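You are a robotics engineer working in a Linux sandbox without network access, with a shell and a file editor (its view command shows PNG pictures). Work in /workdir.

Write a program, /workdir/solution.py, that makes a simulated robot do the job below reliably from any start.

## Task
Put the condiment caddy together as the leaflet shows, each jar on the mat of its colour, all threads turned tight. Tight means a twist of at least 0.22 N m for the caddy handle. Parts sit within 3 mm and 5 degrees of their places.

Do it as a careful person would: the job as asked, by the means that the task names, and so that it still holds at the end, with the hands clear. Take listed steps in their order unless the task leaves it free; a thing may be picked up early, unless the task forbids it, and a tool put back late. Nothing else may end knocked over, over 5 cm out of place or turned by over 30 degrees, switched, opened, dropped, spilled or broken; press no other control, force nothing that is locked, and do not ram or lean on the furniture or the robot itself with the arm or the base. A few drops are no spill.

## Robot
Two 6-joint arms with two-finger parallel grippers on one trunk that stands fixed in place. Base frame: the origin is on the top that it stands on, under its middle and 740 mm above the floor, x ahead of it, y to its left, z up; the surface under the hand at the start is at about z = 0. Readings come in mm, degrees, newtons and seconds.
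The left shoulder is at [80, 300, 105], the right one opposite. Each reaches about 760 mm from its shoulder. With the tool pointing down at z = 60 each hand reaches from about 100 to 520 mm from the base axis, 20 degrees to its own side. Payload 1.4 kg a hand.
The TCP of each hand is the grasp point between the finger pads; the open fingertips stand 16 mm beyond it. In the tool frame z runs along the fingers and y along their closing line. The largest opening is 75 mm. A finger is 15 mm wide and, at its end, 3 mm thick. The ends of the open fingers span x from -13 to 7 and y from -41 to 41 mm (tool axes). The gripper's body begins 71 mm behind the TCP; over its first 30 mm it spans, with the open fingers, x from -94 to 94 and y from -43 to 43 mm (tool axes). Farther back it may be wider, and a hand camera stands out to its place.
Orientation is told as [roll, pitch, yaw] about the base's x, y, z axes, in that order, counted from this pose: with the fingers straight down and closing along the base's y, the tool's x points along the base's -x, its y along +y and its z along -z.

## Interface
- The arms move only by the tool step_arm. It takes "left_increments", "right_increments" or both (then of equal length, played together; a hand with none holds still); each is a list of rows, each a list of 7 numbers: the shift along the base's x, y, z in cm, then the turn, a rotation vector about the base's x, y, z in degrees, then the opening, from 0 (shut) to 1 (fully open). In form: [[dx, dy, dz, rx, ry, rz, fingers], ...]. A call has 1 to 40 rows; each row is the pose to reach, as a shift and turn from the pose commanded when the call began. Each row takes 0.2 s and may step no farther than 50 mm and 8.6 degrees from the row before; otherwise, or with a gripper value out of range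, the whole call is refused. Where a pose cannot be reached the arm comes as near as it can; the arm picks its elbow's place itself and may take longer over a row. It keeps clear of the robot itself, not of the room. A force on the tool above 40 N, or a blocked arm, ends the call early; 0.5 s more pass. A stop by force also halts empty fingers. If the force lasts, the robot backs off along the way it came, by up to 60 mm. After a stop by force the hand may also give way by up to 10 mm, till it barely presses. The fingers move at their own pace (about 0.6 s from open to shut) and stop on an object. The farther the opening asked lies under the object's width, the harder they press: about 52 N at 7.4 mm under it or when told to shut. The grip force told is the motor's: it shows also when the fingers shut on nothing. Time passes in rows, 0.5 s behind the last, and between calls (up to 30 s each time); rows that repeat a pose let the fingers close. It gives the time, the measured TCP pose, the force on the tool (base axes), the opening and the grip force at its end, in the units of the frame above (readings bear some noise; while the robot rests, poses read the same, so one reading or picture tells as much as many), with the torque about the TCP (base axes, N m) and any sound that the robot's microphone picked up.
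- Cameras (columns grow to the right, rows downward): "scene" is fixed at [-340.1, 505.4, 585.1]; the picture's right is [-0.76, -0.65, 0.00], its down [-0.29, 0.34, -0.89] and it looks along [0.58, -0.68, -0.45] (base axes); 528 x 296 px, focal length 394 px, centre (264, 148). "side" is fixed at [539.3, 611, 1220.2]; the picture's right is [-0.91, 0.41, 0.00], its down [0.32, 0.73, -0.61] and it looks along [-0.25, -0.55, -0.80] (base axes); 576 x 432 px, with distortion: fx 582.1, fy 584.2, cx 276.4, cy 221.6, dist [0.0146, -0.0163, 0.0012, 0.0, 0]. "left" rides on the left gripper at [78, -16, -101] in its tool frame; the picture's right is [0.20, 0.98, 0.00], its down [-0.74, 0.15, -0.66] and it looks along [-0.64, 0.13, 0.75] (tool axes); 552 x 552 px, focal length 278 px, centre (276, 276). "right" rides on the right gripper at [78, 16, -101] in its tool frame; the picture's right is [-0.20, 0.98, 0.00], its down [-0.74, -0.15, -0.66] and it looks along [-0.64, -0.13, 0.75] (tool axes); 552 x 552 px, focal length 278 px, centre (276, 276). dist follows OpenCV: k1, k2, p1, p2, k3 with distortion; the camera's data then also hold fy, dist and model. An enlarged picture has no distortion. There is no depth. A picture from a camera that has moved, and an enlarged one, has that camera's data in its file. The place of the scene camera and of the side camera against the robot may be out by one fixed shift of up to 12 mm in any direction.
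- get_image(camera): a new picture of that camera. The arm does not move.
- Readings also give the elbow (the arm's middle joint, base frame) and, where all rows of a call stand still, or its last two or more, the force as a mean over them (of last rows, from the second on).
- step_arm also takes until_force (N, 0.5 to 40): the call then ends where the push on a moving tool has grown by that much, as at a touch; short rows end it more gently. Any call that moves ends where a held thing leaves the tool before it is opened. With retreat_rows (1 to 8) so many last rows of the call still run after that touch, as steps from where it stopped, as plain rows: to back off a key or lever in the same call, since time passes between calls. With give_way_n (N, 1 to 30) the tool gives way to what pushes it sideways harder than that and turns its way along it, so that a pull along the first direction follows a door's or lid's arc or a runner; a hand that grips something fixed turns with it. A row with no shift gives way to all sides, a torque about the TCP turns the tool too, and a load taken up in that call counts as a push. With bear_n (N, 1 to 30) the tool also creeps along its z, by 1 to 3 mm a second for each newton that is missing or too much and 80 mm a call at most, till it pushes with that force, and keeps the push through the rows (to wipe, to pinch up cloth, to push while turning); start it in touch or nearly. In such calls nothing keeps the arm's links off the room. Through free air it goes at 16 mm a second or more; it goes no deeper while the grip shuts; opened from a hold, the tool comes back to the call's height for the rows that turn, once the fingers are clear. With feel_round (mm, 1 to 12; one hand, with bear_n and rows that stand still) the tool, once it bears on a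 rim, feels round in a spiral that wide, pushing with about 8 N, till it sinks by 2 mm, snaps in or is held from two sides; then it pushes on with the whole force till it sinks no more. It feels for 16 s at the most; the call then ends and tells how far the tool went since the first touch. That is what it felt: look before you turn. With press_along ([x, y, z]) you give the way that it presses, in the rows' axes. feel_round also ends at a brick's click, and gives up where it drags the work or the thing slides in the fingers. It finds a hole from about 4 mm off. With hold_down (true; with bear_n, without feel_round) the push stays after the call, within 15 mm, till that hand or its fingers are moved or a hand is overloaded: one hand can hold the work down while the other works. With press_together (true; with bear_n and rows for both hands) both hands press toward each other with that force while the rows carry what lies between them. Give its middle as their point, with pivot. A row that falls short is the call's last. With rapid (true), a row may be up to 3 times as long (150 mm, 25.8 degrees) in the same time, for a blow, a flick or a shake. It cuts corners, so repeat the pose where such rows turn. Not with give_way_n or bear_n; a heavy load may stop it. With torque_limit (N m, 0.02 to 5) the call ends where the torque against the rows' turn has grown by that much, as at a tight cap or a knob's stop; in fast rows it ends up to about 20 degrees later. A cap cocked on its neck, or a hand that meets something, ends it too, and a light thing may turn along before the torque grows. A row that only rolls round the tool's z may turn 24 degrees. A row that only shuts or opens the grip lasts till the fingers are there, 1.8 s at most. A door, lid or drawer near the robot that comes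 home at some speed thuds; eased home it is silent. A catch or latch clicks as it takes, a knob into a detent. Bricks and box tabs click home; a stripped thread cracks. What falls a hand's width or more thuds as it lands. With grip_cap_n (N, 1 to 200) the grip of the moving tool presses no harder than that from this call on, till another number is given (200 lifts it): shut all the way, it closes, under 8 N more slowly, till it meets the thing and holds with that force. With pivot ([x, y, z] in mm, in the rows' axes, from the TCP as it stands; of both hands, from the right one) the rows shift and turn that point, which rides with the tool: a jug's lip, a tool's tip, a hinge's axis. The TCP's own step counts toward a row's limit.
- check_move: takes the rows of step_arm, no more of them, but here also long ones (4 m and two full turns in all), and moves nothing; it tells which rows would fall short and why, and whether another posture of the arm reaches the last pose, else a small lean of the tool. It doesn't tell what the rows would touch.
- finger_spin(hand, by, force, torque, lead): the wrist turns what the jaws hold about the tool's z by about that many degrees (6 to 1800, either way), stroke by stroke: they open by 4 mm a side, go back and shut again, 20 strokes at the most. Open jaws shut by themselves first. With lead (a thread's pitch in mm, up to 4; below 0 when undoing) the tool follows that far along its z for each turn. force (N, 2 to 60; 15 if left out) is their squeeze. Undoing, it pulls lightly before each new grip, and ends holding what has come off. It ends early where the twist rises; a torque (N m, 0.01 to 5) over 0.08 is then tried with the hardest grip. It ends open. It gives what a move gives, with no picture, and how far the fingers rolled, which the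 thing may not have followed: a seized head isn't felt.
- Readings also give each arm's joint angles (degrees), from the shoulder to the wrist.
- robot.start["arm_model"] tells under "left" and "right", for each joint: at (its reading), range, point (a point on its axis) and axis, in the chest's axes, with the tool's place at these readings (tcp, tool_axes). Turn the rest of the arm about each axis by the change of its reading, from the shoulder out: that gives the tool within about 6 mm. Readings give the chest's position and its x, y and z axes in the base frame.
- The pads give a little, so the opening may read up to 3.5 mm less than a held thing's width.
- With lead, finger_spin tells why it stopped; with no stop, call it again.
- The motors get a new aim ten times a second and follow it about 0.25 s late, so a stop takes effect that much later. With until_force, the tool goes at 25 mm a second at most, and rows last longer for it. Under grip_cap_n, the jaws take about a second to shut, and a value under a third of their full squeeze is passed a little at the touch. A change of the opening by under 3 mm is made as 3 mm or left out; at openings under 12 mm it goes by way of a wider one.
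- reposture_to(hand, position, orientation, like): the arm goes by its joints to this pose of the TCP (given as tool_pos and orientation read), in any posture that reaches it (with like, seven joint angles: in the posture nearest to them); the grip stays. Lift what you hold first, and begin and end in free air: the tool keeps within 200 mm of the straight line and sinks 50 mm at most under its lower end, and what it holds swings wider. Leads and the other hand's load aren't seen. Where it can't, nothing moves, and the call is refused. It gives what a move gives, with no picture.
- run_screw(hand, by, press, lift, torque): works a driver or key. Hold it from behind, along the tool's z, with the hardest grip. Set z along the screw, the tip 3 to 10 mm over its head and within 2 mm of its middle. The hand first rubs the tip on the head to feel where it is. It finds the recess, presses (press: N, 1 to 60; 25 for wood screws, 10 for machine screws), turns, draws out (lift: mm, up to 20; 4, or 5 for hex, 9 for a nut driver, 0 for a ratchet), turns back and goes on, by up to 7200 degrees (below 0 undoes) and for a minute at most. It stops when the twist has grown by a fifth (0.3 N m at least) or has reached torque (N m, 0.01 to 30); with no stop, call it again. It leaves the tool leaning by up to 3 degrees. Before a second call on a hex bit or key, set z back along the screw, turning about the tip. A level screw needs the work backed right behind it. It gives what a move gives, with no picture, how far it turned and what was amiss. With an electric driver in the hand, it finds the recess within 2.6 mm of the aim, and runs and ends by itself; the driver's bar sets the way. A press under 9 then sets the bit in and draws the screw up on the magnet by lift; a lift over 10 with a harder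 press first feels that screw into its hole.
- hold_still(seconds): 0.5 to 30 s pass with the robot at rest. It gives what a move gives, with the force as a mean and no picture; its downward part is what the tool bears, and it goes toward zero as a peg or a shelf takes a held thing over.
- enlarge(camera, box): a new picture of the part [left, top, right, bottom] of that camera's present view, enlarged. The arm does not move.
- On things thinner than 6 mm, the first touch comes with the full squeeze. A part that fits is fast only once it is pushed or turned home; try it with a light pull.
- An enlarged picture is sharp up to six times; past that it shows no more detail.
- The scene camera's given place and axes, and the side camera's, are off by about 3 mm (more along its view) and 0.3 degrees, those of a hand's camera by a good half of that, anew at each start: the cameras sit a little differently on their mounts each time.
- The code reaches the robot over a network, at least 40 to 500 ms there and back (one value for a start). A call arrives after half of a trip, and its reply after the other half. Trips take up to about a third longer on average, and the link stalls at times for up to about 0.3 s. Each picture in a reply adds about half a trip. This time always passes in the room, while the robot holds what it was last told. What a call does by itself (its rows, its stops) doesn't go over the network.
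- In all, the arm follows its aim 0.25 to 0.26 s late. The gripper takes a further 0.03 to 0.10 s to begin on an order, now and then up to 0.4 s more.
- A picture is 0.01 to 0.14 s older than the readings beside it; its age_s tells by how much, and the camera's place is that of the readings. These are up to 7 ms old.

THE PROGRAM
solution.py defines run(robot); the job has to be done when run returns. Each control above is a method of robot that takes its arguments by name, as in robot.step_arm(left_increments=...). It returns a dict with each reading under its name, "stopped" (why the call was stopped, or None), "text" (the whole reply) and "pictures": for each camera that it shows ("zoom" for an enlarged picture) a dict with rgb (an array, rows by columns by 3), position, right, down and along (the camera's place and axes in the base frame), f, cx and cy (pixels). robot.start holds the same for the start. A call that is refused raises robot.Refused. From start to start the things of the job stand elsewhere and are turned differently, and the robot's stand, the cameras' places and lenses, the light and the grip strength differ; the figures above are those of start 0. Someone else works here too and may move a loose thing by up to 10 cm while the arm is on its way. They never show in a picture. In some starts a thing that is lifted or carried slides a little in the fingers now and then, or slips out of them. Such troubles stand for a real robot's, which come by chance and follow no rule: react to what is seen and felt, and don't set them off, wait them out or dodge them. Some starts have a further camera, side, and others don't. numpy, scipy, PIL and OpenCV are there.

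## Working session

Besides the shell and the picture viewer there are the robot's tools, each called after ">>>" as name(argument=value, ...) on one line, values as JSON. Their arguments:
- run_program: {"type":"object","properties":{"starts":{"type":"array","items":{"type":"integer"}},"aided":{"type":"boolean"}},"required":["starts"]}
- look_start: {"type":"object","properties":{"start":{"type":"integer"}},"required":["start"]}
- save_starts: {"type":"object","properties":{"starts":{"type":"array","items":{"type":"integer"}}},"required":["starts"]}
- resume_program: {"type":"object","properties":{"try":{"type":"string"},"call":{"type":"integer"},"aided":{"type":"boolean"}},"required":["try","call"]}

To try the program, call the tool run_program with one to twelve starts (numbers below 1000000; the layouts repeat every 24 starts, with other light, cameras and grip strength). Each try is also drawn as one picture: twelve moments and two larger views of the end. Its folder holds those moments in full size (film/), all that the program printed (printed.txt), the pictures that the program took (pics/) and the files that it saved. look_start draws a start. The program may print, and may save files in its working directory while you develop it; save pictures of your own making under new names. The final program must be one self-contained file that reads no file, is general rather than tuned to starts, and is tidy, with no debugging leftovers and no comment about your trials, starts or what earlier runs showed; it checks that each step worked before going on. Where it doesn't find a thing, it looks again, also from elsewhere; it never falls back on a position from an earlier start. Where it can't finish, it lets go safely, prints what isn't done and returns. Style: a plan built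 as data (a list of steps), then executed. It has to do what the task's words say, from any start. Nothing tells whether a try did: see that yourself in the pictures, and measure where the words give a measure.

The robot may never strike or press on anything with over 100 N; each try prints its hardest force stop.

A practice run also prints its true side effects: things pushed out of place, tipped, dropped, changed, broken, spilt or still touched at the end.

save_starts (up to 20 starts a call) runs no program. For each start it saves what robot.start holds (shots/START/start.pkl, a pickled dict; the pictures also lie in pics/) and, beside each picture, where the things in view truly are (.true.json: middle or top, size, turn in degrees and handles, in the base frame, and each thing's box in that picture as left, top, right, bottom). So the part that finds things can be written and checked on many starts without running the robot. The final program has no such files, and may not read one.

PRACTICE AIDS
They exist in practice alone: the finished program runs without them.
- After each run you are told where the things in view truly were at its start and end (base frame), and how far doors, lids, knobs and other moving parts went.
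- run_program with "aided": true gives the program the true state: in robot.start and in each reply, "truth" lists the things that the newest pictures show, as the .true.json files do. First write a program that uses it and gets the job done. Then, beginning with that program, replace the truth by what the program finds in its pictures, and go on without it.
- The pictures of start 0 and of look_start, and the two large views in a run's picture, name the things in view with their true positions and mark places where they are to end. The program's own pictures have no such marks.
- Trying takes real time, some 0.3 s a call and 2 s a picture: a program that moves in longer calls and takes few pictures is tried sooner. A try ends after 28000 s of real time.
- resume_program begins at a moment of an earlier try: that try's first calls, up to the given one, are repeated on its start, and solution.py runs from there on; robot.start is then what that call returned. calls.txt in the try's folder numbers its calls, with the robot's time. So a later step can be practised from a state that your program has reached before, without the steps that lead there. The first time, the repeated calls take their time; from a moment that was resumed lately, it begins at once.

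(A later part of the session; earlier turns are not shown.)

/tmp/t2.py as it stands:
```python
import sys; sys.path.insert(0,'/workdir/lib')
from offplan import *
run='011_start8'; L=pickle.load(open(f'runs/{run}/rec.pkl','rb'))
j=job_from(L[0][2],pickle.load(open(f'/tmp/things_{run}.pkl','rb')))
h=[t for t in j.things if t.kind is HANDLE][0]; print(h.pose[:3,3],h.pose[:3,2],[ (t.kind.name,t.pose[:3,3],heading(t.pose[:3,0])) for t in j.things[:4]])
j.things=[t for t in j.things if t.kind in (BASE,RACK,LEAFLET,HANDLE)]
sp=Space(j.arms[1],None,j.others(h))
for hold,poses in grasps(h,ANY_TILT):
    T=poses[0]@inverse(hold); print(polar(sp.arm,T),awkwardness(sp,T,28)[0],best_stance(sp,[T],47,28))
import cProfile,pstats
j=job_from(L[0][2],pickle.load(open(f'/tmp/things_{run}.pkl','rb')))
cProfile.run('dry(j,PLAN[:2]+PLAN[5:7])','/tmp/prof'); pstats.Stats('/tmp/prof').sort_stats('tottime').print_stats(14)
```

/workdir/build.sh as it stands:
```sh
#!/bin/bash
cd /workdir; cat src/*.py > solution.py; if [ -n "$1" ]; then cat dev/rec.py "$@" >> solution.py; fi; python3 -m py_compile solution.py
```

```bash
cd /workdir && cat src/e_survey.py src/f_planning.py
```

```text
# ---------------------------------------------------------------- calibration

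def base_in(view, guess=None):
    """The base as a single picture shows it, or None.  Without a guess the whole picture is searched."""
    if guess is None:
        likeness, guess = sightings([view], BASE, BASE_TOP, [], 1)[0]
        if likeness < 0.42:
            return None
    frame = guess @ shift(0, 0, BASE_TOP)
    result = fit([view], Thing(BASE, guess), spread=ANYHOW, reaches=(12, 8, 5, 3, 2), frame=frame)
    shown = view.outline(Thing(BASE, result.pose)).share
    return result if result.quality > 0.6 and shown > 0.35 else None


def calibrate(arms, records):
    """Choose the arms' errors so that all pictures put the base in one place, and return that place.

    A record is a view, the base's top as its camera sees it, and the weights of that measurement.
    """
    count = len(ERROR_MEAN)

    def errors_of(arm, values):
        return ERROR_MEAN + ERROR_SPREAD * values[count * arms.index(arm):][:count]

    def misses(values):
        top = inverse(standing(*values[-3:-1], BASE_TOP, values[-1]))
        seen = [weights @ as_six(top @ view.camera_with(errors_of(view.arm, values)) @ relative)
                for view, relative, weights in records]
        at_home = [step_between(forward(arm.side, HOME), true_tool(arm.side, errors_of(arm, values), HOME))[:3] / 4
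                   for arm in arms]
        return np.r_[values[:-3], np.ravel(at_home), np.ravel([six / (1 + six @ six / 30) ** 0.25 for six in seen])]

    first = records[0][0].camera @ records[0][1]
    start = np.r_[np.ravel([(arm.errors - ERROR_MEAN) / ERROR_SPREAD for arm in arms]), first[:2, 3], heading(first[:, 0])]
    values = least_squares(misses, start, method="lm", ftol=1e-5).x
    for arm in arms:
        arm.errors = errors_of(arm, values)
    return standing(*values[-3:-1], 0, values[-1])


def base_record(view, result):
    scatter = np.linalg.inv(result.information) / 9 + np.diag([0.4, 0.4, 0.4, 0.1, 0.1, 0.1]) ** 2
    return (view, inverse(view.camera) @ result.pose @ shift(0, 0, BASE_TOP),
            np.linalg.inv(np.linalg.cholesky(scatter)))


# ---------------------------------------------------------------- finding the parts

def best_views(views, thing, others, count):
    """The pictures that show a thing best."""
    corners = carried(thing.pose, np.concatenate([solid.corners[::5] for solid in thing.kind.solids]))
    worth = [view.shows(corners).mean() ** 2 / np.linalg.norm(view.local(corners.mean(0))) for view in views]
    ranked = [views[k] for k in np.argsort(worth)[::-1][:count + 2] if worth[k] > 0]
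    return [view for view in ranked if len(view.outline(thing, others).points) >= 12][:count]


def in_hole(thing):
    return thing.kind is SPOON and thing.upright()


def leeway(thing):
    """By about how much a thing at rest may differ from the pose that it is thought to have."""
    return np.array([1, 1, 0.3, 1.5, 1.5, 0.3]) if in_hole(thing) else ON_TABLE


def overlapping(thing, others):
    """Whether a thing would be where another one is; sockets and holes do not count."""
    def inside(a, b):
        points = np.concatenate([(solid.corners * 0.8 + solid.middle * 0.2)[::3] for solid in a.kind.solids]
                                + [[solid.middle for solid in a.kind.solids]])
        points = carried(inverse(b.pose) @ a.pose, points)
        return any(solid.distance(points).min() < -0.5 for solid in b.kind.solids)

    def lodged(a):
        return in_hole(a) or a.upright() and a.pose[2, 3] > 10

    return any(inside(thing, other) or inside(other, thing) for other in others
               if other.kind is thing.kind or not (lodged(thing) or lodged(other)))


def candidates(views, kind, known, guesses, askew=False):
    """Where the pictures may show a kind of thing, best first, each place with a mark from 0 to about 1."""
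    found = []
    for likeness, pose in guesses:
        thing = Thing(kind, pose)
        chosen = best_views(views, thing, known, 4) if likeness > 0.3 and not overlapping(thing, known) else []
        if not chosen:
            continue
        best = fit(chosen, thing, known, leeway(thing), (40, 20, 10, 5, 3) if kind is LEAFLET else (6, 4, 3, 2))
        if askew and len(chosen) > 1:
            free = fit(chosen, thing, known, ASKEW, (10, 7, 5, 3, 2))
            best = free if free.quality > max(best.quality + 0.15, kind.faint) else best
        thing.pose = best.pose
        marks = [fit([view], thing, known, np.minimum(leeway(thing), 2), (3, 2)).quality for view in chosen]
        found.append((likeness * sum(marks) / (len(marks) + 0.3) / 0.6, thing))
    return sorted(found, key=lambda pair: -pair[0])


# ---------------------------------------------------------------- keeping clear

FAR = 30.0
TIGHT = 1.0
ABOVE_PARTS = 85.0
LINK = 35.0


@functools.lru_cache(None)
def skin(solid):
    """Points spread over a piece's surface."""
    spacing = 5 if solid.radius < 30 else 10
    points = [solid.corners]
    for a, b, c in solid.corners[ConvexHull(solid.corners).simplices]:
        count = int(max(np.linalg.norm([b - a, c - a, c - b], axis=1)) / spacing * 1.5) + 1
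        shares = np.array([(i, j) for i in range(count + 1) for j in range(count + 1 - i)]) / count
        points.append(a + shares @ [b - a, c - a])
    points = np.concatenate(points)
    return points[np.unique((points / spacing).round(), axis=0, return_index=True)[1]]


@functools.lru_cache(None)
def skin_of(solids):
    return np.concatenate([skin(solid) for solid in solids if not solid.flat])


def links(arm, q):
    """The shoulder, the elbow and the two wrist joints."""
    angles = np.radians([90, q[1], q[1] + q[2] - ELBOW_ZERO, q[1] + q[2] + q[3]])
    steps = np.c_[np.sin(angles), 0 * angles, np.cos(angles)] * [[SHOULDER_OUT], [UPPER_ARM], [FOREARM], [WRIST]]
    return carried(shift(arm_root(arm.side)) @ turn(Z, q[0]), np.cumsum(steps, axis=0))


def distance_to_line(points, start, end):
    share = np.clip((points - start) @ (end - start) / np.sum(np.square(end - start)), 0, 1)
    return np.linalg.norm(points - start - np.outer(share, end - start), axis=1).min()


class Obstacles:

    def __init__(self, things, pieces=()):
        pieces = [*pieces, *(piece for thing in things for piece in thing.pieces() if not piece[1].flat)]
        self.pieces = [(inverse(pose), solid) for pose, solid in pieces]
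        self.middles = np.array([carried(pose, solid.middle) for pose, solid in pieces])
        self.radii = np.array([solid.radius for _, solid in pieces])

    def distance(self, points, limit=FAR):
        """How near the points come to any of them; the limit at most."""
        middle = (points.min(0) + points.max(0)) / 2
        reach = np.linalg.norm(points - middle, axis=1).max()
        for k in np.flatnonzero(np.linalg.norm(self.middles - middle, axis=1) < self.radii + reach + limit):
            into, solid = self.pieces[k]
            local = carried(into, points)
            near = np.all(np.abs(local - solid.middle) < solid.half + max(limit, 0), axis=1)
            if near.any():
                limit = min(limit, solid.distance(local[near]).min())
        return limit


class Space:
    """The room that an arm has among the things and the other arm, if that is given."""

    def __init__(self, arm, other, things):
        pieces = []
        if other:
            joints = links(other, other.q)
            pieces += [(np.eye(4), capsule(a, b, 45)) for a, b in zip(joints, joints[1:])]
            pieces += [(other.tool, solid) for solid in hand_solids(FULL_OPENING, other.side)]
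        self.arm = arm
        self.for_hand = Obstacles(things + BODY, pieces)
        self.for_links = Obstacles([thing for thing in things + BODY if thing is not FEET[arm.side]], pieces)

    def clearance(self, q, opening, load=None, hold=None):
        """The narrowest gap that the arm leaves in a posture, and the height of its lowest point."""
        tool = self.arm.tool_at(q)
        solids = hand_solids(round(opening), self.arm.side)
        fingers, body = carried(tool, skin_of(solids[:-3])), carried(tool, skin_of(solids[-3:]))
        joints = links(self.arm, q)
        bones = np.concatenate([np.linspace(a, b, 8)[2:] for a, b in zip(joints, joints[1:])])
        gap = min(self.for_hand.distance(fingers), self.for_hand.distance(body, FAR + 3) - 3,
                  self.for_links.distance(bones, FAR + LINK) - LINK, distance_to_line(body, *joints[:2]) - LINK)
        lowest = min(fingers[:, 2].min(), body[:, 2].min() - 3)
        if load:
            points = carried(tool @ hold, skin_of(tuple(load.solids)))
            gap, lowest = min(gap, self.for_hand.distance(points)), min(lowest, points[:, 2].min())
        return gap, lowest


# ---------------------------------------------------------------- ways through the air

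def polar(arm, T):
    """A tool pose as its bearing and distance from the arm's foot, its height, its yaw from that bearing, tilt and roll."""
    offset = T[:3, 3] - arm_root(arm.side)
    yaw, roll = heading(T[:3, 1]) - 90, math.degrees(math.asin(T[2, 1]))
    ahead, _, up = T[:3, 2] @ (turn(Z, yaw) @ turn(X, roll))[:3, :3]
    return np.array([heading(offset), math.hypot(*offset[:2]), T[2, 3], wrapped(yaw - heading(offset)),
                     heading((-up, ahead)), roll])


def from_polar(arm, bearing, distance, height, yaw, tilt, roll=0.0):
    x, y, _ = arm_root(arm.side) + distance * turn(Z, bearing)[:3, 0]
    return standing(x, y, height, bearing + yaw) @ turn(X, roll) @ turn(Y, -tilt) @ FINGERS_DOWN


def ways(arm, goal, drawn_in, most_lean):
    """Lists of postures that lead to a goal posture: up, across (drawn in to a distance, if given) and down again."""
    @functools.lru_cache(None)
    def posture(*place):
        return arm.solve_leaning(from_polar(arm, *place), most_lean)

    def lifted(place, height):
        while height > place[2] and posture(*place[:2], height, *place[3:]) is None:
            height -= 10
        return *place[:2], max(height, place[2]), *place[3:]

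    ends = [tuple(polar(arm, T)) for T in (arm.tool, arm.tool_at(goal))]
    tried = set()
    for height in (0, 130, 170, 210, 250, 290):
        vias = [lifted((end[0], drawn_in, 0, 0, end[4], 0), max(height, 130)) for end in ends] if drawn_in else []
        corners = (ends[0], lifted(ends[0], height), *vias, lifted(ends[1], height), ends[1])
        if corners not in tried:
            tried.add(corners)
            places = [place for a, b in zip(corners, corners[1:])
                      for place in np.linspace(a, b, math.ceil(np.abs(np.subtract(b, a) / [5, 25, 20, 10, 10, 10]).max()) + 1)[1:]]
            postures = [posture(*place) for place in places[:-1]]
            if all(q is not None for q in postures):
                yield postures + [goal]


def route(space, goal):
    """The way to a posture that is shortest for the room that it leaves."""
    arm = space.arm
    load = arm.load and arm.load.kind
    gap_at = functools.partial(space.clearance, opening=max(arm.opening, arm.width), load=load, hold=arm.hold)
    at_ends = min(gap_at(arm.q)[0], gap_at(goal)[0])
    best, best_cost, best_gap = None, math.inf, -math.inf
    for drawn_in in (None, 330, 240, 170, 120):
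        if best_gap > min(15.0, at_ends - 1):
            break
        for postures in ways(arm, goal, drawn_in, 10 if load in JARS.values() else 30):
            cost, narrowest = 0.0, FAR
            for before, q in zip([arm.q] + postures, postures):
                gap, lowest = gap_at(q)
                move = step_between(forward(arm.side, before), forward(arm.side, q))
                exposed = np.linalg.norm(move[:2]) + np.linalg.norm(move[3:]) * 2
                risk = 150 / max(gap, 1) - 150 / FAR + 0.06 * max(ABOVE_PARTS - lowest, 0)
                cost += abs(move[2]) * (0.6 + 0.1 * risk) + exposed * (1 + risk)
                narrowest = min(narrowest, gap)
                if gap < min(4.0, at_ends - 0.5) or lowest < TIGHT or np.abs(q - before).max() > 45 or cost > best_cost:
                    break
            else:
                best, best_cost, best_gap = postures, cost, narrowest
    if best is None:
        raise Trouble(f"the {arm.name} arm finds no clear way")
    return best


# ---------------------------------------------------------------- choosing a grasp

SPARE_OPENING = 13.0
TAKE_RISE = 28.0
CRAMPED = 12.0


@dataclass
class Seat:
    """A place for a thing, given on a support (None: on the table).  Going in, it passes rims at these heights."""
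    support: Thing
    local: np.ndarray
    rims: tuple = (0,)
    spin: int = ROUND
    cranked: bool = False

    @property
    def pose(self):
        return self.support.pose @ self.local if self.support else self.local

    def bears(self, thing):
        x, y, z = (inverse(self.pose) @ thing.pose)[:3, 3]
        return self.support is not None and math.hypot(x, y) < 4 and -7 < z < 3 and lean(thing.pose) < 6

    def turned(self):
        return [replace(self, local=self.local @ T) for T in turned(360, self.spin)]


@dataclass
class Carry:
    """An arm's way to bring a thing, which lies at `take`, to a seat.  `hold` is its pose in the tool's frame."""
    cost: float
    arm: Arm = None
    thing: Thing = None
    hold: np.ndarray = None
    take: np.ndarray = None
    seat: Seat = None


def gripping(height, yaw, tilt):
    """How the tool grips an upright thing at the origin, with its fingertips down at a height."""
    tool = tool_pose(height * Z, yaw, tilt) @ shift(0, 0, -8)
    return raised(tool, height - carried(tool, [(7, 0, 16), (-5, 0, 16)])[:, 2].min())


def grasps(thing, tilts):
    """The ways to hold a thing, each with the poses that the thing can be said to have."""
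    kind, pose = thing.kind, thing.pose
    if thing.upright():
        for tilt, yaw in itertools.product(tilts, kind.faces):
            yield inverse(gripping(kind.grip, yaw, tilt)), [pose @ T for T in turned(360, kind.spin)]
        return
    floor = thing.underside() + 1.5 if thing.underside() > 10 else 0.0
    for pose in [pose] + [pose @ shift(0, 0, 44) @ turn(X, 180)] * (kind is PILLAR):
        point = carried(pose, (kind.grip + 12) * Z)
        for roll in (0,) if kind is SPOON else (0, 12, -12, 22, -22):
            dip = ((kind.width + SPARE_OPENING) / 2 + 3) * math.sin(math.radians(abs(roll)))
            depth = min(point[2] - floor - 2 - dip, 13)
            for tilt, yaw in itertools.product(range(-35, 56, 5), (0, 180)) if depth > 2.5 else []:
                tool = shift(point) @ gripping(-depth, heading(pose[:3, 2]) + yaw, tilt)
                tool = shift(point) @ turn(pose[:3, 2], roll) @ shift(-point) @ tool
                yield inverse(tool) @ pose, [pose]


def awkwardness(space, tool, rise):
    """The cost of coming down on a tool pose from `rise` higher, obstacles aside, and the postures that it takes."""
    arm = space.arm
    postures = []
    for solve, height in ((arm.solve, 0), (arm.solve, rise), (arm.solve_leaning, rise + 30)):
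        postures.append(solve(raised(tool, height)))
        if postures[-1] is None:
            return math.inf, []
    yaw, tilt, roll = np.abs(polar(arm, tool)[3:])
    margin = min(map(slack, postures[:2]))
    failed = sum(np.linalg.norm(step_between(tool, each)) < 25 for each in arm.failures)
    stretch = max(60 - postures[0][2], 0) / 8
    return yaw / 60 + (tilt / 25) ** 2 + roll / 12 + stretch + max(5 - margin, 0) + 3 * failed, postures


def best_stance(space, tools, opening, rise, bound=math.inf):
    """The cost and the number of the easiest of some tool poses; the cost is infinite if none stays under a bound."""
    best = (math.inf, 0)
    for (cost, postures), number in sorted(zip((awkwardness(space, tool, rise) for tool in tools), itertools.count()),
                                           key=lambda entry: entry[0][0]):
        if cost >= bound:
            break
        gaps, heights = zip(*(space.clearance(q, opening) for q in postures))
        if min(gaps + heights) >= TIGHT and cost + 20 / min(gaps) - 20 / FAR < bound:
            bound = cost + 20 / min(gaps) - 20 / FAR
            best = (bound, number)
    return best


def free_arc(space, tool, centre, opening):
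    """From which angle to which the tool can swing round an upright axis."""
    def free(angle):
        q = space.arm.solve(swung(tool, centre, angle), 3)
        return q is not None and space.clearance(q, opening)[0] > 3

    return [[0, *itertools.takewhile(free, range(step, 25 * step, step))][-1] for step in (-5, 5)]


def best_seating(space, kind, hold, seat, bound=math.inf):
    """The cost of putting a held thing on a seat, and that seat turned the easiest way."""
    seats, opening = seat.turned(), kind.width + SPARE_OPENING
    tools = [each.pose @ inverse(hold) for each in seats]
    cost, number = best_stance(space, tools, opening, seat.rims[0] + 8, bound)
    if seat.cranked and cost < bound:
        low, high = free_arc(space, tools[number], seat.pose[:3, 3], opening)
        cost += CRAMPED * (high - low < 90 and not low <= wrapped(-number * seat.spin) <= high)
    return cost, seats[number]


def best_carry(space, thing, seat, tilts, bound=math.inf):
    """An arm's easiest way to bring a thing to a seat; its cost is infinite if none stays under a bound."""
    best = Carry(math.inf)
    for hold, poses in grasps(thing, tilts):
        cost, number = best_stance(space, [pose @ inverse(hold) for pose in poses], thing.kind.width + SPARE_OPENING,
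                                   TAKE_RISE, bound)
        if cost < bound:
            more, turned_seat = best_seating(space, thing.kind, hold, seat, bound - cost)
            if cost + more < bound:
                bound = cost + more
                best = Carry(bound, space.arm, thing, hold, poses[number], turned_seat)
    return best
```

```bash
cd /workdir && cat src/g_bench.py
```

```text
# ---------------------------------------------------------------- knowing where everything is

SURVEY = [(-65, 1), (-30, 1), (5, 1), (40, 1), (75, 1), (60, -1), (25, -1), (-10, -1), (-45, -1), (-75, -1)]
SURVEY_SHIFTS = (0, -12, 12)
ALL_ROUND = [(150, 0, 15), (135, 60, 10), (125, 105, 0), (170, 0, 40), (135, -60, 10), (125, -105, 0)]
CLOSE = [(150, 35, 15), (150, -35, 15)]
WIDE = [(200, 55, 20), (220, 0, 20), (200, -55, 20)]
STOCK = {LEAFLET: 1, PLATE: 1, RACK: 1, SPOON: 4, HANDLE: 1, LID: 4, **dict.fromkeys(JARS.values(), 1), PILLAR: 4}
POSSIBLE, HINTED, CERTAIN = 0.25, 0.8, 0.65
IN_HAND = np.array([0.8, 0.6, 3, 0.7, 3, 3])
STEADY = np.array([0.1, 0.6, 0.1, 0.7, 0.08, 3])


def parked(arm):
    return np.array([70.0 * arm.side, 0, 75, 84, 0, 0])


class Bench:
    """The two arms and the things on the table.  `caddy` lists the base and the parts that are on it."""

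    def __init__(self, robot):
        self.arms = [Arm(robot, name) for name in SIDES]
        self.things = []
        self.caddy = []
        self.survey_shifts = itertools.cycle(SURVEY_SHIFTS)

    def other(self, arm):
        return self.arms[1 - self.arms.index(arm)]

    def others(self, thing):
        return [each for each in self.things if each is not thing]

    def loose(self):
        held = [arm.load for arm in self.arms]
        return [thing for thing in self.things if thing not in self.caddy + held and thing.kind is not LEAFLET]

    def missing(self, kind):
        return STOCK[kind] - sum(thing.kind is kind for thing in self.things)

    def go(self, arm, posture):
        if posture is None:
            raise Trouble(f"the {arm.name} arm cannot reach its goal")
        arm.sweep(route(Space(arm, self.other(arm), self.others(arm.load)), posture), 30 if arm.load else 45)

    def park(self, arm):
        if np.abs(arm.q - parked(arm)).max() > 3:
            self.go(arm, parked(arm))

    # ------------------------------------------------------------ taking pictures

    def survey(self):
        """Pictures of the whole table from high above it, each time from slightly different places."""
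        views, shift_by = [], next(self.survey_shifts)
        for arm in self.arms:
            self.park(self.other(arm))
            arm.opening = 0
            postures = [np.array([swing + shift_by, 5, 75, 84, 25 * way, -100.0 * way]) * [arm.side, 1, 1, 1, arm.side, arm.side]
                        for swing, way in SURVEY]
            self.go(arm, postures[0])
            views.append(arm.look())
            for posture in postures[1:]:
                arm.sweep([posture], 45)
                views.append(arm.look())
        return views

    def glances(self, place, stances, arm=None):
        """Pictures of a place from above it, or from as near as the hand comes, at some heights, yaws and tilts."""
        arm = arm or self.arms[int(place[1, 3] < 0)]
        self.park(self.other(arm))
        arm.opening = 0
        space = Space(arm, self.other(arm), self.things)
        bearing, distance = polar(arm, place)[:2]
        views = []
        for stance in stances:
            for nearer in (0, 40, -40, 80, -80, 120, 160, 200, 240, 280):
                posture = arm.solve_leaning(from_polar(arm, bearing, distance - nearer, *stance), 10)
                if posture is not None and space.clearance(posture, 0)[0] > 20:
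                    self.go(arm, posture)
                    views.append(arm.look())
                    break
        return views

    # ------------------------------------------------------------ finding things

    def get_bearings(self):
        """Find the base, calibrate both arms on it and take stock."""
        for arm in self.arms:
            arm.opening = 0
            arm.rise(120)
            arm.sweep([parked(arm)])
        views, records = [], []
        for _ in SURVEY_SHIFTS:
            views = self.survey()
            records += [base_record(view, found) for view in views for found in [base_in(view)] if found]
            if len(records) >= 2:
                break
        else:
            raise Trouble("the base is nowhere to be seen")
        base = Thing(BASE, calibrate(self.arms, records))
        self.things, self.caddy = [base], [base]
        self.take_stock(views, [LEAFLET, PLATE, RACK, SPOON])
        for arm in self.arms[::-1]:
            close = self.glances(base.pose, ALL_ROUND, arm)
            records += [base_record(view, found) for view in close for found in [base_in(view, base.pose)] if found]
            views += close
        base.pose = calibrate(self.arms, records)
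        self.take_stock(views)
        if any(map(self.missing, STOCK)):
            self.take_stock(self.survey())

    def shown(self, views, thing):
        """How well the pictures show a thing near its pose, which they correct; None if it is out of their sight."""
        others = self.others(thing)
        chosen = best_views(views, thing, others, 3)
        if not chosen:
            return None
        result = fit(chosen, thing, others, leeway(thing))
        quality = max(fit([view], Thing(thing.kind, result.pose), others, np.minimum(leeway(thing), 2), (3, 2)).quality
                      for view in chosen)
        if quality > thing.kind.faint:
            self.move(thing, result.pose)
        return quality

    def confirmed(self, thing):
        return (self.shown(self.glances(thing.pose, CLOSE), thing) or 0) > thing.kind.faint + 0.12

    def guesses(self, views, kind, hints):
        """Likely poses of a missing thing: on the table, in the rack and, if there are hints, there and on the caddy."""
        count, top = self.missing(kind) + 3, self.guide(self.caddy[0])
        found = [guess for level in kind.rests for guess in sightings(views, kind, level, self.things, count)]
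        found += [(HINTED, rack.pose @ hole) for rack in self.things if rack.kind is RACK and kind is SPOON
                  for hole in RACK_HOLES]
        if any(hint.kind is kind for hint in hints):
            found += [(HINTED, hint.pose) for hint in hints]
            floor = top.pose[2, 3] + min(top.kind.rests)
            uncovered = [thing for thing in self.things if thing not in (top, self.caddy[0])]
            found += [(likeness, pose) for level in kind.rests
                      for likeness, pose in sightings(views, kind, level, uncovered, count + 3, floor)
                      if np.abs((inverse(top.pose) @ pose)[:2, 3]).max() < 125]
        return found

    def take_stock(self, views, kinds=STOCK, hints=()):
        """Forget the things that have gone from their places, and look for those that are missing."""
        for view in views:
            view.camera = view.camera_with(view.arm.errors)
        for thing in self.loose():
            quality = self.shown(views, thing)
            if quality is not None and quality < POSSIBLE:
                self.things.remove(thing)
        for kind in filter(self.missing, kinds):
            for mark, thing in candidates(views, kind, self.things, self.guesses(views, kind, hints), bool(hints)):
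                if self.missing(kind) and mark > POSSIBLE and not overlapping(thing, self.things):
                    self.things.append(thing)
                    if (hints or mark < CERTAIN) and kind is not LEAFLET and not self.confirmed(thing):
                        self.things.remove(thing)

    def find_caddy(self, views):
        """Make sure of the caddy's place, and follow it if it has been pushed away."""
        top = self.guide(self.caddy[0])
        if (self.shown(views, top) or 0) > top.kind.faint + 0.12:
            return
        others = [thing for thing in self.things if thing not in self.caddy]
        guesses = sightings(views, top.kind, min(top.kind.rests), others, 3, top.pose[2, 3])
        before = top.pose
        for _, found in candidates(views, top.kind, others, guesses):
            turn_by = wrapped(heading(found.pose[:3, 0]) - heading(before[:3, 0]), top.kind.spin)
            self.move(top, standing(*found.pose[:3, 3], heading(before[:3, 0]) + turn_by))
            if self.confirmed(top):
                return
        self.move(top, before)

    def search(self, doubted, goal):
        """Find some things anew: round where they were and where they were to go, and then on the whole table."""
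        hints, places = [*doubted, goal], []
        for hint in hints:
            if all(apart(hint.pose, place) > 120 for place in places):
                places.append(hint.pose)
        views = [view for place in places for view in self.glances(place, WIDE)]
        self.find_caddy(views)
        self.things = [thing for thing in self.things if thing not in doubted]
        self.take_stock(views, hints=hints)
        if any(map(self.missing, STOCK)):
            self.take_stock(self.survey(), hints=hints)

    # ------------------------------------------------------------ keeping track of them

    def guide(self, support):
        """The part by which a support is best seen: the ring plate, once that covers the base."""
        return next((thing for thing in self.caddy if thing.kind is PLATE and support in self.caddy), support)

    def move(self, thing, pose):
        """Note a new pose of a thing.  The caddy moves as a whole, and the rack with its spoons."""
        group = self.caddy if thing in self.caddy else [thing]
        if thing.kind is RACK:
            group += [spoon for spoon in filter(in_hole, self.loose()) if apart(spoon.pose, thing.pose) < 105]
        change = pose @ inverse(thing.pose)
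        for each in group:
            each.pose = change @ each.pose

    def refresh(self, view, thing, span=10):
        """Correct a thing's pose by a picture."""
        spans = dict.fromkeys(("roll", "pitch") if in_hole(thing) else ("x", "y"), range(-span, span + 1))
        result = refit(view, thing, self.others(thing), leeway(thing), shift(thing.pose[:3, 3]), [spans])
        if result.quality < thing.kind.faint:
            raise Trouble(f"the {thing.kind.name} is not where it should be")
        self.move(thing, result.pose)

    def locate(self, view, thing, span=10):
        """Correct a loose thing's pose; first that of the rack, if it stands in it."""
        for rack in self.things:
            if rack.kind is RACK and in_hole(thing) and apart(thing.pose, rack.pose) < 105:
                self.refresh(view, rack)
        self.refresh(view, thing, span)

    def refresh_hold(self, view):
        """See whether the thing in the hand has slid or swung."""
        arm = view.arm
        if arm.width < EMPTY:
            raise Trouble(f"the {arm.load.kind.name} has slipped out of the hand")
        tool = arm.tool
        frame = standing(*tool[:3, 3], heading(tool[:3, 1]) - 90)
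        swings = np.arange(-15, 15.1, 1.5)
        scans = [dict(z=range(-27, 8), pitch=swings)]
        if arm.load.kind is PLATE:
            scans = [dict(z=range(-12, 4, 3), pitch=swings[7:14], yaw=swings), *scans]
        others = self.others(arm.load)
        steady = fit([view], arm.load, others, STEADY, (3, 2), frame)
        moved = refit(view, arm.load, others, IN_HAND, frame, scans)
        result = moved if moved.quality > steady.quality + 0.08 else steady
        if result.quality > POSSIBLE:
            arm.hold, arm.load.pose = inverse(tool) @ result.pose, result.pose
```

```bash
cd /workdir && cat src/h_job.py; cat dev/rec.py dev/full.py dev/t2.py; cat lib/lg.sh
```

```text
# ---------------------------------------------------------------- the work

ANY_TILT = (0, 10, 20, 30, 40, 50)
EASY, DETOUR = 7.0, 3.0
PRESS = 3.0
TRIES = 10
TIGHTENING, THREAD = 0.55, 4.5
WOBBLES = [(0, 0, 0), (-2.5, 0, 1.5), (2.5, 0, -1.5), (-5, 0, 0), (5, 0, 0), (0, 2.5, 0), (0, -2.5, 0)]


@dataclass
class Step:
    """Put a part on its seat on the base.  Going in, it passes rims at these heights above the seat."""
    text: str
    kind: Kind
    seat: np.ndarray
    rims: tuple
    tilts: tuple = ANY_TILT
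    then: object = None


class Crank:
    """A hand's strokes round the upright axis of a seat.  Angles count from where the hand was at first."""

    def __init__(self, space, seat):
        self.arm = arm = space.arm
        self.origin, self.centre = arm.tool, seat.pose[:3, 3]
        self.opening = arm.load.kind.width + SPARE_OPENING + 5
        self.low, self.high = free_arc(space, self.origin, self.centre, self.opening)

    @property
    def angle(self):
        return wrapped(heading(self.arm.tool[:3, 1]) - heading(self.origin[:3, 1]))

    def tool_at(self, angle, height):
        return swung(raised(self.origin, height - self.origin[2, 3]), self.centre, angle)

    def swing(self, angle, height=None, **options):
        height = self.arm.tool[2, 3] if height is None else height
        postures = [self.arm.solve(self.tool_at(each, height), 0) for each in np.linspace(self.angle, angle, 9)[1:]]
        if any(q is None for q in postures):
            raise Trouble(f"the {self.arm.name} arm cannot make its stroke")
        return self.arm.sweep(postures, **options)

    def regrip(self, angle, lower=0.0):
        """Let go, swing to an angle and take hold again."""
        arm, height = self.arm, self.origin[2, 3] - lower
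        thing, arm.load = arm.load, None
        arm.grip(self.opening)
        self.swing(angle, height)
        arm.settle(self.tool_at(angle, height), 2.0)
        arm.grip(0)
        arm.load, arm.hold = thing, inverse(arm.tool) @ thing.pose


class Job(Bench):

    def __init__(self, robot):
        super().__init__(robot)
        self.carry = None

    # ------------------------------------------------------------ choosing

    def easiest(self, things, seat, tilts, bound=math.inf, stand_in=None):
        """The easiest way to bring one of some things to a seat."""
        best = Carry(math.inf)
        for thing, arm in itertools.product(things, self.arms):
            space = Space(arm, None, self.others(stand_in or thing))
            carry = best_carry(space, thing, seat, tilts, min(bound, best.cost))
            best = carry if carry.cost < best.cost else best
        return best

    def clearings(self, thing, radius, near):
        """Free places on the table, the handiest first."""
        obstacles = Obstacles(self.others(thing) + BODY)
        rated, chosen = [], []
        for place in [tuple(near), *itertools.product(range(150, 421, 30), range(-360, 361, 30))]:
            room = obstacles.distance(np.array([(*place, 5.0), (*place, 60)]), radius + 90) - radius
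            if room > 20:
                rated.append((math.dist(place, near) + 6000 / room, place))
        for _, place in sorted(rated):
            if len(chosen) < 8 and all(math.dist(place, each) > 80 for each in chosen):
                chosen.append(place)
        return chosen

    def spots(self, thing, near):
        """Free seats where a thing can stand for a while."""
        if thing.kind is not SPOON:
            return [Seat(None, shift(x, y, 0)) for x, y in self.clearings(thing, 135 if thing.kind is PLATE else 25, near)]
        others = self.others(thing)
        seats = [Seat(rack, hole, (RACK_TOP - hole[2, 3],)) for rack in others if rack.kind is RACK for hole in RACK_HOLES]
        return [seat for seat in seats if all(apart(seat.pose, other.pose) > 15 for other in filter(in_hole, others))]

    def rearranging(self, thing):
        """A carry that lays a thing down where there is room to stand it up."""
        best = Carry(math.inf)
        middle = carried(thing.pose, thing.kind.grip / 2 * Z)
        for (x, y), yaw in itertools.product(self.clearings(thing, 60, (300, middle[1] / 2))[:3], range(0, 360, 45)):
            laid = standing(x, y, 0, yaw) @ shift(*-middle[:2], -thing.underside()) @ thing.pose
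            carry = self.easiest([thing], Seat(None, laid), ANY_TILT, best.cost)
            best = carry if carry.arm else best
        return best

    def choose(self, step, seat):
        """The next carry for a step: to the seat itself, or to a spot from where that is easier."""
        things = [thing for thing in self.loose() if thing.kind is step.kind]
        if not things:
            raise Trouble(f"no {step.kind.name} is seen")
        things = [thing for thing in things if thing.underside() > 10 and apart(thing.pose, seat.support.pose) < 150] or things
        best = self.easiest([thing for thing in things if thing.upright() or step.tilts is ANY_TILT], seat, step.tilts)
        bound = best.cost - DETOUR
        for thing in things if best.cost > EASY else []:
            for spot in self.spots(thing, (thing.pose[:2, 3] + seat.pose[:2, 3]) / 2):
                carry = self.easiest([thing], spot, ANY_TILT, bound)
                if carry.arm:
                    onward = self.easiest([Thing(step.kind, carry.seat.pose)], seat, step.tilts, bound - carry.cost, thing)
                    if onward.arm:
                        best, bound = carry, carry.cost + onward.cost
        for thing in things:
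            if not best.arm and not thing.upright():
                best = self.rearranging(thing)
        if not best.arm:
            raise Trouble(f"no hand can bring a {step.kind.name} to its place")
        return best

    # ------------------------------------------------------------ handling

    def take(self, carry):
        arm, thing = carry.arm, carry.thing
        thing.pose = carry.take

        def grasp(height=0.0):
            return raised(thing.pose @ inverse(carry.hold), height)

        self.park(self.other(arm))
        arm.opening = thing.kind.width + SPARE_OPENING
        self.go(arm, arm.solve_leaning(grasp(TAKE_RISE + 30)))
        self.locate(arm.look(), thing)
        arm.glide([grasp(TAKE_RISE + 15), grasp(TAKE_RISE)])
        if arm.lower(grasp()) > SHORT + 1:
            raise Trouble(f"the fingers do not get round the {thing.kind.name}")
        self.locate(arm.look(), thing, 4)
        arm.settle(grasp(), 1.5)
        arm.grip(0)
        if abs(arm.width + 1 - thing.kind.width) > 4:
            arm.grip(thing.kind.width + SPARE_OPENING)
            raise Trouble(f"the grip on the {thing.kind.name} failed")
        arm.load, arm.hold = thing, inverse(arm.tool) @ thing.pose
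        arm.hold[1, 3] -= carried(arm.hold, (thing.kind.grip + 8) * Z)[1]

    def lift(self, arm):
        arm.slide(raised(arm.tool, TAKE_RISE), 8)
        self.refresh_hold(arm.look())
        if arm.width < arm.load.kind.width - 6:
            raise Trouble(f"the {arm.load.kind.name} has slid out of its grip")

    def aim(self, arm, seat):
        view = arm.look()
        self.refresh_hold(view)
        if seat.support:
            self.refresh(view, self.guide(seat.support))

    def put(self, arm, seat):
        """Bring the thing in the hand down on a seat.  Where it lands on a rim, try again a little to the side."""
        thing, rim, wobble = arm.load, seat.rims[0], WOBBLES[0]

        def goal(height):
            tool = raised(seat.pose @ inverse(arm.hold), height)
            aside = turn(Z, heading(tool[:3, 1]) - 90)[:3, :2] @ wobble[:2]
            return stepped(tool, np.r_[aside, 0, 0, wobble[2]])

        self.go(arm, arm.solve_leaning(goal(rim + 24)))
        self.aim(arm, seat)
        for wobble in WOBBLES:
            arm.slide(goal(rim + 8), 6)
            arm.settle(goal(rim + 8), 2.5)
            self.aim(arm, seat)
            arm.slide(goal(rim + 3), 6)
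            arm.settle(goal(rim + 3), 1.0)
            stages = [each - 6 for each in seat.rims if 12 < each <= rim] + [0]
            if all(arm.lower(goal(stage), PRESS) < SHORT for stage in stages) or not seat.support:
                return
            height = thing.pose[2, 3] - seat.pose[2, 3]
            rim = min((each for each in seat.rims if each > height - 8), default=seat.rims[0])
        raise Trouble(f"the {thing.kind.name} does not go in")

    def let_go(self, arm, thing, seat):
        arm.load = None
        thing.pose = seat.pose @ turn(Z, heading((inverse(seat.pose) @ thing.pose)[:, 0]))
        arm.grip(thing.kind.width + SPARE_OPENING)
        arm.rise(60)

    def check(self, arm, thing, seat):
        """See that a thing has stayed where it was put."""
        view = arm.look()
        if seat.support and thing.kind is not PLATE:
            self.refresh(view, self.guide(seat.support))
        self.refresh(view, thing, 4)
        if seat.support and not seat.bears(thing):
            raise Trouble(f"the {thing.kind.name} is off its seat")

    def empty(self, arm):
        """Get clear of whatever the hand has met, and set down what it still holds: upright, or else as it hangs."""
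        arm.rise(40)
        thing = arm.load
        if thing and arm.width < EMPTY:
            self.things.remove(thing)
            arm.load = None
        if not arm.load:
            return
        space, here = Space(arm, None, self.others(thing)), thing.pose[:2, 3]
        seats = self.spots(thing, here) + [Seat(None, shift(*(place - here), -thing.underside()) @ thing.pose)
                                           for place in self.clearings(thing, 60, here)]
        for seat in seats:
            cost, seat = best_seating(space, thing.kind, arm.hold, seat)
            if cost < math.inf:
                self.put(arm, seat)
                return self.let_go(arm, thing, seat)
        raise Trouble(f"there is no room to set the {thing.kind.name} down")

    # ------------------------------------------------------------ turning a part on its seat

    def twist(self, arm, seat):
        """Turn a spoon until it faces the same way as the base; its bowl can be gripped anew every quarter turn."""
        spoon, crank = arm.load, Crank(Space(arm, self.other(arm), self.others(arm.load)), seat)

        def amiss():
            return wrapped(heading(seat.support.pose[:3, 0]) - heading(spoon.pose[:3, 0]))

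        for _ in range(5):
            if crank.low <= crank.angle + amiss() <= crank.high or crank.high - crank.low < 90:
                break
            way = math.copysign(1, amiss())
            crank.swing(crank.high if way > 0 else crank.low)
            crank.regrip(crank.angle - 90 * way)
        for _ in range(2):
            if abs(amiss()) > 1.5:
                crank.swing(np.clip(crank.angle + amiss(), crank.low, crank.high))

    def screw(self, arm, seat):
        """Start the handle's thread, try it with a pull, and turn it until two strokes in a row end at the torque."""
        crank = Crank(Space(arm, self.other(arm), self.others(arm.load)), seat)
        if crank.high - crank.low < 40:
            raise Trouble("the hand has no room to turn the handle")
        for _ in range(3):
            arm.slide(crank.tool_at(crank.angle, crank.origin[2, 3] - 5), 3)
            crank.swing(crank.low)
            height = arm.tool[2, 3]
            arm.slide(raised(arm.tool, 12), 4)
            if arm.tool[2, 3] < height + 3:
                break
            crank.swing(crank.high)
        else:
            raise Trouble("the handle's thread does not catch")
        stops = 0
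        for _ in range(7 * 360 // (crank.high - crank.low)):
            crank.regrip(crank.high, 3)
            if arm.width < HANDLE.width - 6:
                raise Trouble("the grip on the handle failed")
            stops = stops + 1 if crank.swing(crank.low, torque_limit=TIGHTENING) else 0
            if stops == 2:
                seat.local = raised(seat.local, -THREAD)
                return
        raise Trouble("the handle does not get tight")

    # ------------------------------------------------------------ one step of the plan

    def attempt(self, step, seat):
        """Carry a part to its seat or nearer to it.  Returns whether the step is done."""
        self.carry = None
        self.carry = carry = self.choose(step, seat)
        arm, thing, reached = carry.arm, carry.thing, carry.seat
        home = reached.support is seat.support
        self.take(carry)
        if not reached.bears(thing):
            self.lift(arm)
            self.put(arm, reached)
        try:
            if home and step.then:
                step.then(self, arm, reached)
        finally:
            self.let_go(arm, thing, reached)
        self.check(arm, thing, reached)
        if home:
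            self.caddy.append(thing)
        return home

    def recover(self, step, seat):
        """After a failed attempt: mark the poses that were tried, empty the hand and find out how things stand."""
        carry, doubted = self.carry, [thing for thing in self.loose() if thing.kind is step.kind]
        if carry:
            carry.arm.failures += [pose @ inverse(carry.hold) for pose in (carry.take, carry.seat.pose)]
            self.empty(carry.arm)
            doubted = [carry.thing]
        self.search(doubted, Thing(step.kind, seat.pose))

    def do(self, step):
        seat = Seat(self.caddy[0], step.seat, step.rims, ROUND if step.then else step.kind.spin, bool(step.then))
        for arm in self.arms:
            arm.failures = []
        troubled = False
        for _ in range(TRIES):
            try:
                if troubled:
                    self.recover(step, seat)
                troubled = False
                if self.attempt(step, seat):
                    return
            except Trouble as trouble:
                print(f"{step.text}: {trouble}; looking again")
                troubled = True
        raise Trouble(f"{step.text} has been tried too often")

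    def withdraw(self):
        """Set down whatever is still held, and bring both hands clear."""
        for arm in self.arms:
            for _ in range(3):
                with contextlib.suppress(Trouble):
                    if arm.load:
                        self.empty(arm)
                    self.park(arm)


PLAN = [
    *[Step(f"pillar {n}", PILLAR, shift(x, y, BASE_TOP - 9), (9,)) for n, (x, y) in enumerate(SIDE_SOCKETS, 1)],
    Step("ring plate", PLATE, shift(0, 0, PLATE_SEAT), (ROD_TOP - PLATE_SEAT, 9)),
    *[Step(f"{name} jar", JARS[name], shift(x, y, BASE_TOP), (33,)) for name, ((x, y), _) in MATS.items()],
    *[Step(f"lid on the {name} jar", LID, shift(x, y, BASE_TOP + 63.5), (6.5,)) for name, ((x, y), _) in MATS.items()],
    *[Step(f"spoon {n}", SPOON, shift(x, y, BASE_TOP - 10), (43, 10), then=Job.twist)
      for n, (x, y) in enumerate(CORNER_SOCKETS, 1)],
    Step("handle", HANDLE, shift(0, 0, ROD_TOP - 8.5), (8.5,), (30,), Job.screw),
]


def run(robot):
    job, left = Job(robot), list(PLAN)
    try:
        job.get_bearings()
        while left:
            job.do(left[0])
            left.pop(0)
        print("The caddy is put together.")
    except Trouble as trouble:
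        print(f"Giving up: {trouble}.  Not done: " + ", ".join(step.text for step in left))
    job.withdraw()


# ---- dev only
import pickle, time, traceback, os, sys
np.set_printoptions(precision=1, suppress=True, linewidth=170)
EV=[]; REC=[None]; JOB=[None]
def ev(*a, show=False):
    s=f'[{REC[0].n}] '+' '.join(str(x) for x in a); EV.append(s)
    if show: print(s)
KINDS={k.name:k for k in [BASE,PLATE,RACK,HANDLE,LID,PILLAR,SPOON,LEAFLET,*JARS.values()]}
SEENT=[]
def watch(truth):
    held=[a.load.pose[:2,3] for a in (JOB[0].arms if JOB[0] else []) if a.load]
    for t in truth or []:
        c=np.array(t['centre'],float)
        if not any(n==t['name'] and np.linalg.norm(c-p)<8 for n,p in SEENT):
            if sum(n==t['name'] for n,p in SEENT)>=(4 if t['name'] in('brass pillar','jar lid','condiment spoon') else 1) and not any(np.linalg.norm(c[:2]-h)<45 for h in held): ev('TRUTHMOVE',t['name'],c,t.get('tilt'))
            SEENT.append((t['name'],c))
_ji=Job.__init__
def _j(s,r):
    _ji(s,r); JOB[0]=s
Job.__init__=_j
class Rec:
    def __init__(s, robot, n=0):
        s.r=robot; s.start=robot.start; s.Refused=robot.Refused; s.log={n:('start',{},robot.start)}; s.n=n; s.fits=[]; REC[0]=s; s.truth=robot.start.get('truth'); s.snaps={}; s.t=0; s.spent=0
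    def __getattr__(s,name):
        def f(**k):
            s.n+=1; t=time.time()
            r=getattr(s.r,name)(**k); s.spent+=time.time()-t
            c=dict(r); c['pictures']={n:{**p,'rgb':cv2.imencode('.jpg',p['rgb'][:,:,::-1],[1,97,cv2.IMWRITE_JPEG_SAMPLING_FACTOR,cv2.IMWRITE_JPEG_SAMPLING_FACTOR_444])[1]} for n,p in r.get('pictures',{}).items()}
            watch(r.get('truth')); s.truth=r.get('truth') or s.truth; s.t=r.get('t',s.t)
            s.log[s.n]=(name,k,c); s.last=r
            if r.get('stopped') or 'sound' in r['text'] or 'reach' in r['text']: ev('NOTE',r.get('stopped'),[l for l in r['text'].split('\n') if not l.startswith(('left','right','chest','t:'))],show=bool(r.get('stopped')) and len(k)==1)
            return r
        return f
    def dump(s):
        pickle.dump(s.log,open('rec.pkl','wb')); pickle.dump(s.fits,open('fits.pkl','wb')); pickle.dump(s.snaps,open('snaps.pkl','wb')); open('log.txt','w').write('\n'.join(EV)+'\n')
def snap(job,label):
    ix=lambda t: job.things.index(t) if t in job.things else None
    REC[0].snaps[REC[0].n]=pickle.dumps(dict(label=label,things=[(t.kind.name,t.pose) for t in job.things],caddy=[ix(t) for t in job.caddy],
        arms=[{**{k:v for k,v in a.__dict__.items() if k not in('robot','load')},'load':ix(a.load)} for a in job.arms]))
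    ev('SNAP',label,'t=%.0f'%REC[0].t)
def restore(robot,run,n):
    d=pickle.loads(pickle.load(open(f'/workdir/runs/{run}/snaps.pkl','rb'))[n]); start=robot.start
    robot=Rec(robot,n); robot.start=pickle.load(open('/workdir/shots/0/start.pkl','rb')); job=Job(robot); JOB[0]=job
    job.things=[Thing(KINDS[k],p) for k,p in d['things']]; job.caddy=[job.things[i] for i in d['caddy']]
    for a,s in zip(job.arms,d['arms']):
        a.__dict__.update(s); a.errors=np.insert(a.errors,12,[0,0]) if len(a.errors)==18 else a.errors; a.load=None if s['load'] is None else job.things[s['load']]
        if 'left_tool_pos' in start: a.read(start)
    return robot,job,d['label']
TN={'ring plate':'ring plate','pillar':'brass pillar','lid':'jar lid','spoon':'condiment spoon','base':'caddy base','red jar':'chilli flake jar','white jar':'sugar jar','brown jar':'fish sauce jar'}
def vs_truth(kind,pose):
    tr=[t for t in REC[0].truth or [] if t['name']==TN.get(kind.name)]
    if not tr: return ''
    c=carried(pose,np.concatenate([s.corners for s in kind.solids])); c=(c.min(0)+c.max(0))/2
    o=min(tr,key=lambda o:np.linalg.norm(c-o['centre'])); d=c-o['centre']
    return f"err {d} tilt {o['tilt']}"+(f" yaw {wrapped(heading(pose[:3,0])-o['yaw'],kind.spin):.0f}" if kind.spin!=ROUND else '') if np.linalg.norm(d)<40 else 'err ?'
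_vi=View.__init__
def _view(s,arm,p):
    _vi(s,arm,p); s.n=REC[0].n; s.width=arm.width
View.__init__=_view
_refit=refit; QUIET=[True]
def refit(v,thing,others,spread,fr,spans):
    r=_refit(v,thing,others,spread,fr,spans); held=thing is v.arm.load
    REC[0].fits.append(dict(n=v.n,arm=v.arm.name,camera=v.camera,kind=thing.kind.name,prior=thing.pose,pose=r.pose,q=r.quality,held=held,tool=v.arm.tool_at(v.q),others=[(o.kind.name,o.pose) for o in others]))
    ev(f'  fit#{len(REC[0].fits)-1}',thing.kind.name,'held' if held else '','q%.2f'%r.quality,'moved',as_six(inverse(fr)@r.pose@inverse(thing.pose)@fr),'at',r.pose[:3,3],vs_truth(thing.kind,r.pose))
    return r
_rh=Bench.refresh_hold
def _r(s,v):
    a=v.arm; h=a.hold; p=a.load.pose; _rh(s,v); EV[-1]+=' | '+('taken' if np.allclose(a.load.pose,REC[0].fits[-1]['pose']) else f'STEADY {step_between(p,a.load.pose)} '+vs_truth(a.load.kind,a.load.pose))
Bench.refresh_hold=_r
_play=Arm.play
def _p(s,joints,openings=None,**o):
    r=_play(s,joints,openings,**o)
    if not QUIET[0] or r:
        ev('   ',s.name[0],len(joints),'rows',o or '','at',s.tool[:3,3],'miss',step_between(s.tool_at(joints[-1]),s.tool),'F',s.force,'T',s.torque*100,'w%.1f'%s.width,r or '')
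    return r
Arm.play=_p
_choose=Job.choose
def _c(s,step,seat):
    c=_choose(s,step,seat); a=c.arm
    ev('CARRY',step.text,a.name[0],'%.1f'%c.cost,c.take[:2,3].round(),polar(a,c.take@inverse(c.hold))[[1,3,4,5]].round(),polar(a,c.seat.pose@inverse(c.hold))[[1,3,4,5]].round(),'' if c.seat.support is s.caddy[0] else f'spot {c.seat.pose[:2,3].round()}')
    return c
Job.choose=_c
_conf=Bench.confirmed
def _cf(s,t):
    r=_conf(s,t); ev('confirm',t.kind.name,t.pose[:3,3],r); return r
Bench.confirmed=_cf
_ts=Bench.take_stock
def _t(s,views,*a,**k):
    _ts(s,views,*a,**k); ev('stock',len(views),'views; missing',[k.name for k in STOCK if s.missing(k)])
    if not a:
        for t in (s.loose() if k else s.things): ev('   ',t.kind.name,t.pose[:3,3],round(heading(t.pose[:3,0])),round(lean(t.pose)),vs_truth(t.kind,t.pose))
Bench.take_stock=_t
_ti=Trouble.__init__
def _tr(s,*a):
    _ti(s,*a); ev('TROUBLE',*a)
Trouble.__init__=_tr
_do=Job.do
def _d(s,step):
    QUIET[0]=False; snap(s,step.text); return _do(s,step)
Job.do=_d
_ci=Crank.__init__
def _cr(s,*a):
    _ci(s,*a); ev('CRANK',s.low,s.high)
Crank.__init__=_cr
_put=Job.put
def _pt(s,arm,seat):
    _put(s,arm,seat); snap(s,'put')
Job.put=_pt
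def guarded(robot,f):
    t=time.time(); c=time.process_time()
    try: f()
    except Exception: ev(traceback.format_exc()[-(60 if "SystemError" in traceback.format_exc() else 500):],show=True)
    ev('END real %.0f calls %.0f cpu %.0f sim %.0f'%(time.time()-t,robot.spent,time.process_time()-c,robot.t),show=True); robot.dump()
_run=run
def run(robot):
    robot=Rec(robot)
    guarded(robot,lambda:_run(robot))
def run(robot):
    robot,job,label=restore(robot,'014_start0',320)
    def f():
        for step in PLAN[-5:]: job.do(step)
        for a in job.arms: job.park(a)
    guarded(robot,f)
lg () 
{ 
    awk -F'[][]' -v a=$2 -v b=$3 '$2>=a && $2<=b' runs/$1/log.txt | cut -c1-${4:-185}
}
```

```bash
cd /workdir && cat lib/dryall.py; ./build.sh dev/full.py; cp -r src bak/src6; timeout 500 python3 lib/dryall.py 0 022_start8 2>&1 | tail -30
```

```text
import sys; sys.path.insert(0,'/workdir/lib')
from offplan import *
st=pickle.load(open('/workdir/shots/0/start.pkl','rb'))
for run in sys.argv[2:]:
    print(run); th=snap_things(run); j=job_from(st,[(t.kind.name,t.pose) for t in th]); k=int(sys.argv[1])
    for step in PLAN[:k]:
        t=[t for t in j.loose() if t.kind is step.kind][0]; t.pose=j.caddy[0].pose@step.seat; j.caddy.append(t)
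    dry(j,PLAN[k:])
022_start8
   pillar 1         r 2.8 [236.   0.   0.] [383.  -0.   0.]  2.3s 0.6s 
   pillar 2         r 4.5 [473.  24.  20.] [368.  -3.  20.]  1.8s 0.4s 
   pillar 3         r 5.6 [431.  99.  -0.] [272.   6.   0.]  1.6s 0.4s 
   pillar 4         r 7.4 [263.  30.  45.] [144. -17. -45.] spot [ 180. -360.] 6.7s 0.3s 
   pillar 4         r 3.5 [134. -33.   0.] [255.  -4.   0.]  0.4s 0.3s 
   ring plate       r 2.7 [498.  -9.  20.] [313.  30.  20.]  0.2s 0.4s 
   green jar        r 1.8 [221.  10.   0.] [313.  -4.   0.]  0.4s 0.3s 
   brown jar        r 2.6 [413.  14.  10.] [375.   6.  10.]  0.6s 0.4s 
   red jar          r 2.2 [176. -10.  -0.] [253. -21.   0.]  0.5s 0.5s 
   white jar        r 3.0 [304. -36.  -0.] [329. -12.   0.]  1.2s 0.5s 
   lid on the green r 1.5 [281.  -0.  -0.] [313.  -4.   0.]  1.0s 0.8s 
   lid on the brown r 2.0 [356.  -6.  10.] [375.   6.  10.]  0.8s 0.6s 
   lid on the red j l 4.5 [261.   7.  30.] [500.   3.  30.]  0.3s 0.3s 
   lid on the white l 0.5 [163.  20.  -0.] [242.   0.   0.] spot [180.  90.] 2.7s 0.4s 
   lid on the white r 1.5 [408.   2.   0.] [329.   3.   0.]  0.4s 0.6s 
   spoon 1          r 4.5 [337.  -2.  20.] [427.   5.  20.]  0.3s 0.2s 
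   spoon 2          r 6.9 [356.  19.  11.] [348. -34.  10.]  0.2s 0.2s 
   spoon 3          r 9.8 [345.  12.  10.] [321.  46.  10.]  1.1s 0.3s 
   spoon 4          r 1.0 [339.   5.  10.] [199.  11.  10.]  0.3s 0.4s 
   handle           r 9.2 [ 530. -100.  -35.] [279.   0.  52.] spot [150. -30.] 4.9s 1.3s 
   handle           r 3.1 [281.   3.  30.] [311.   7.  30.]  0.1s 0.1s 
  total 37s
```

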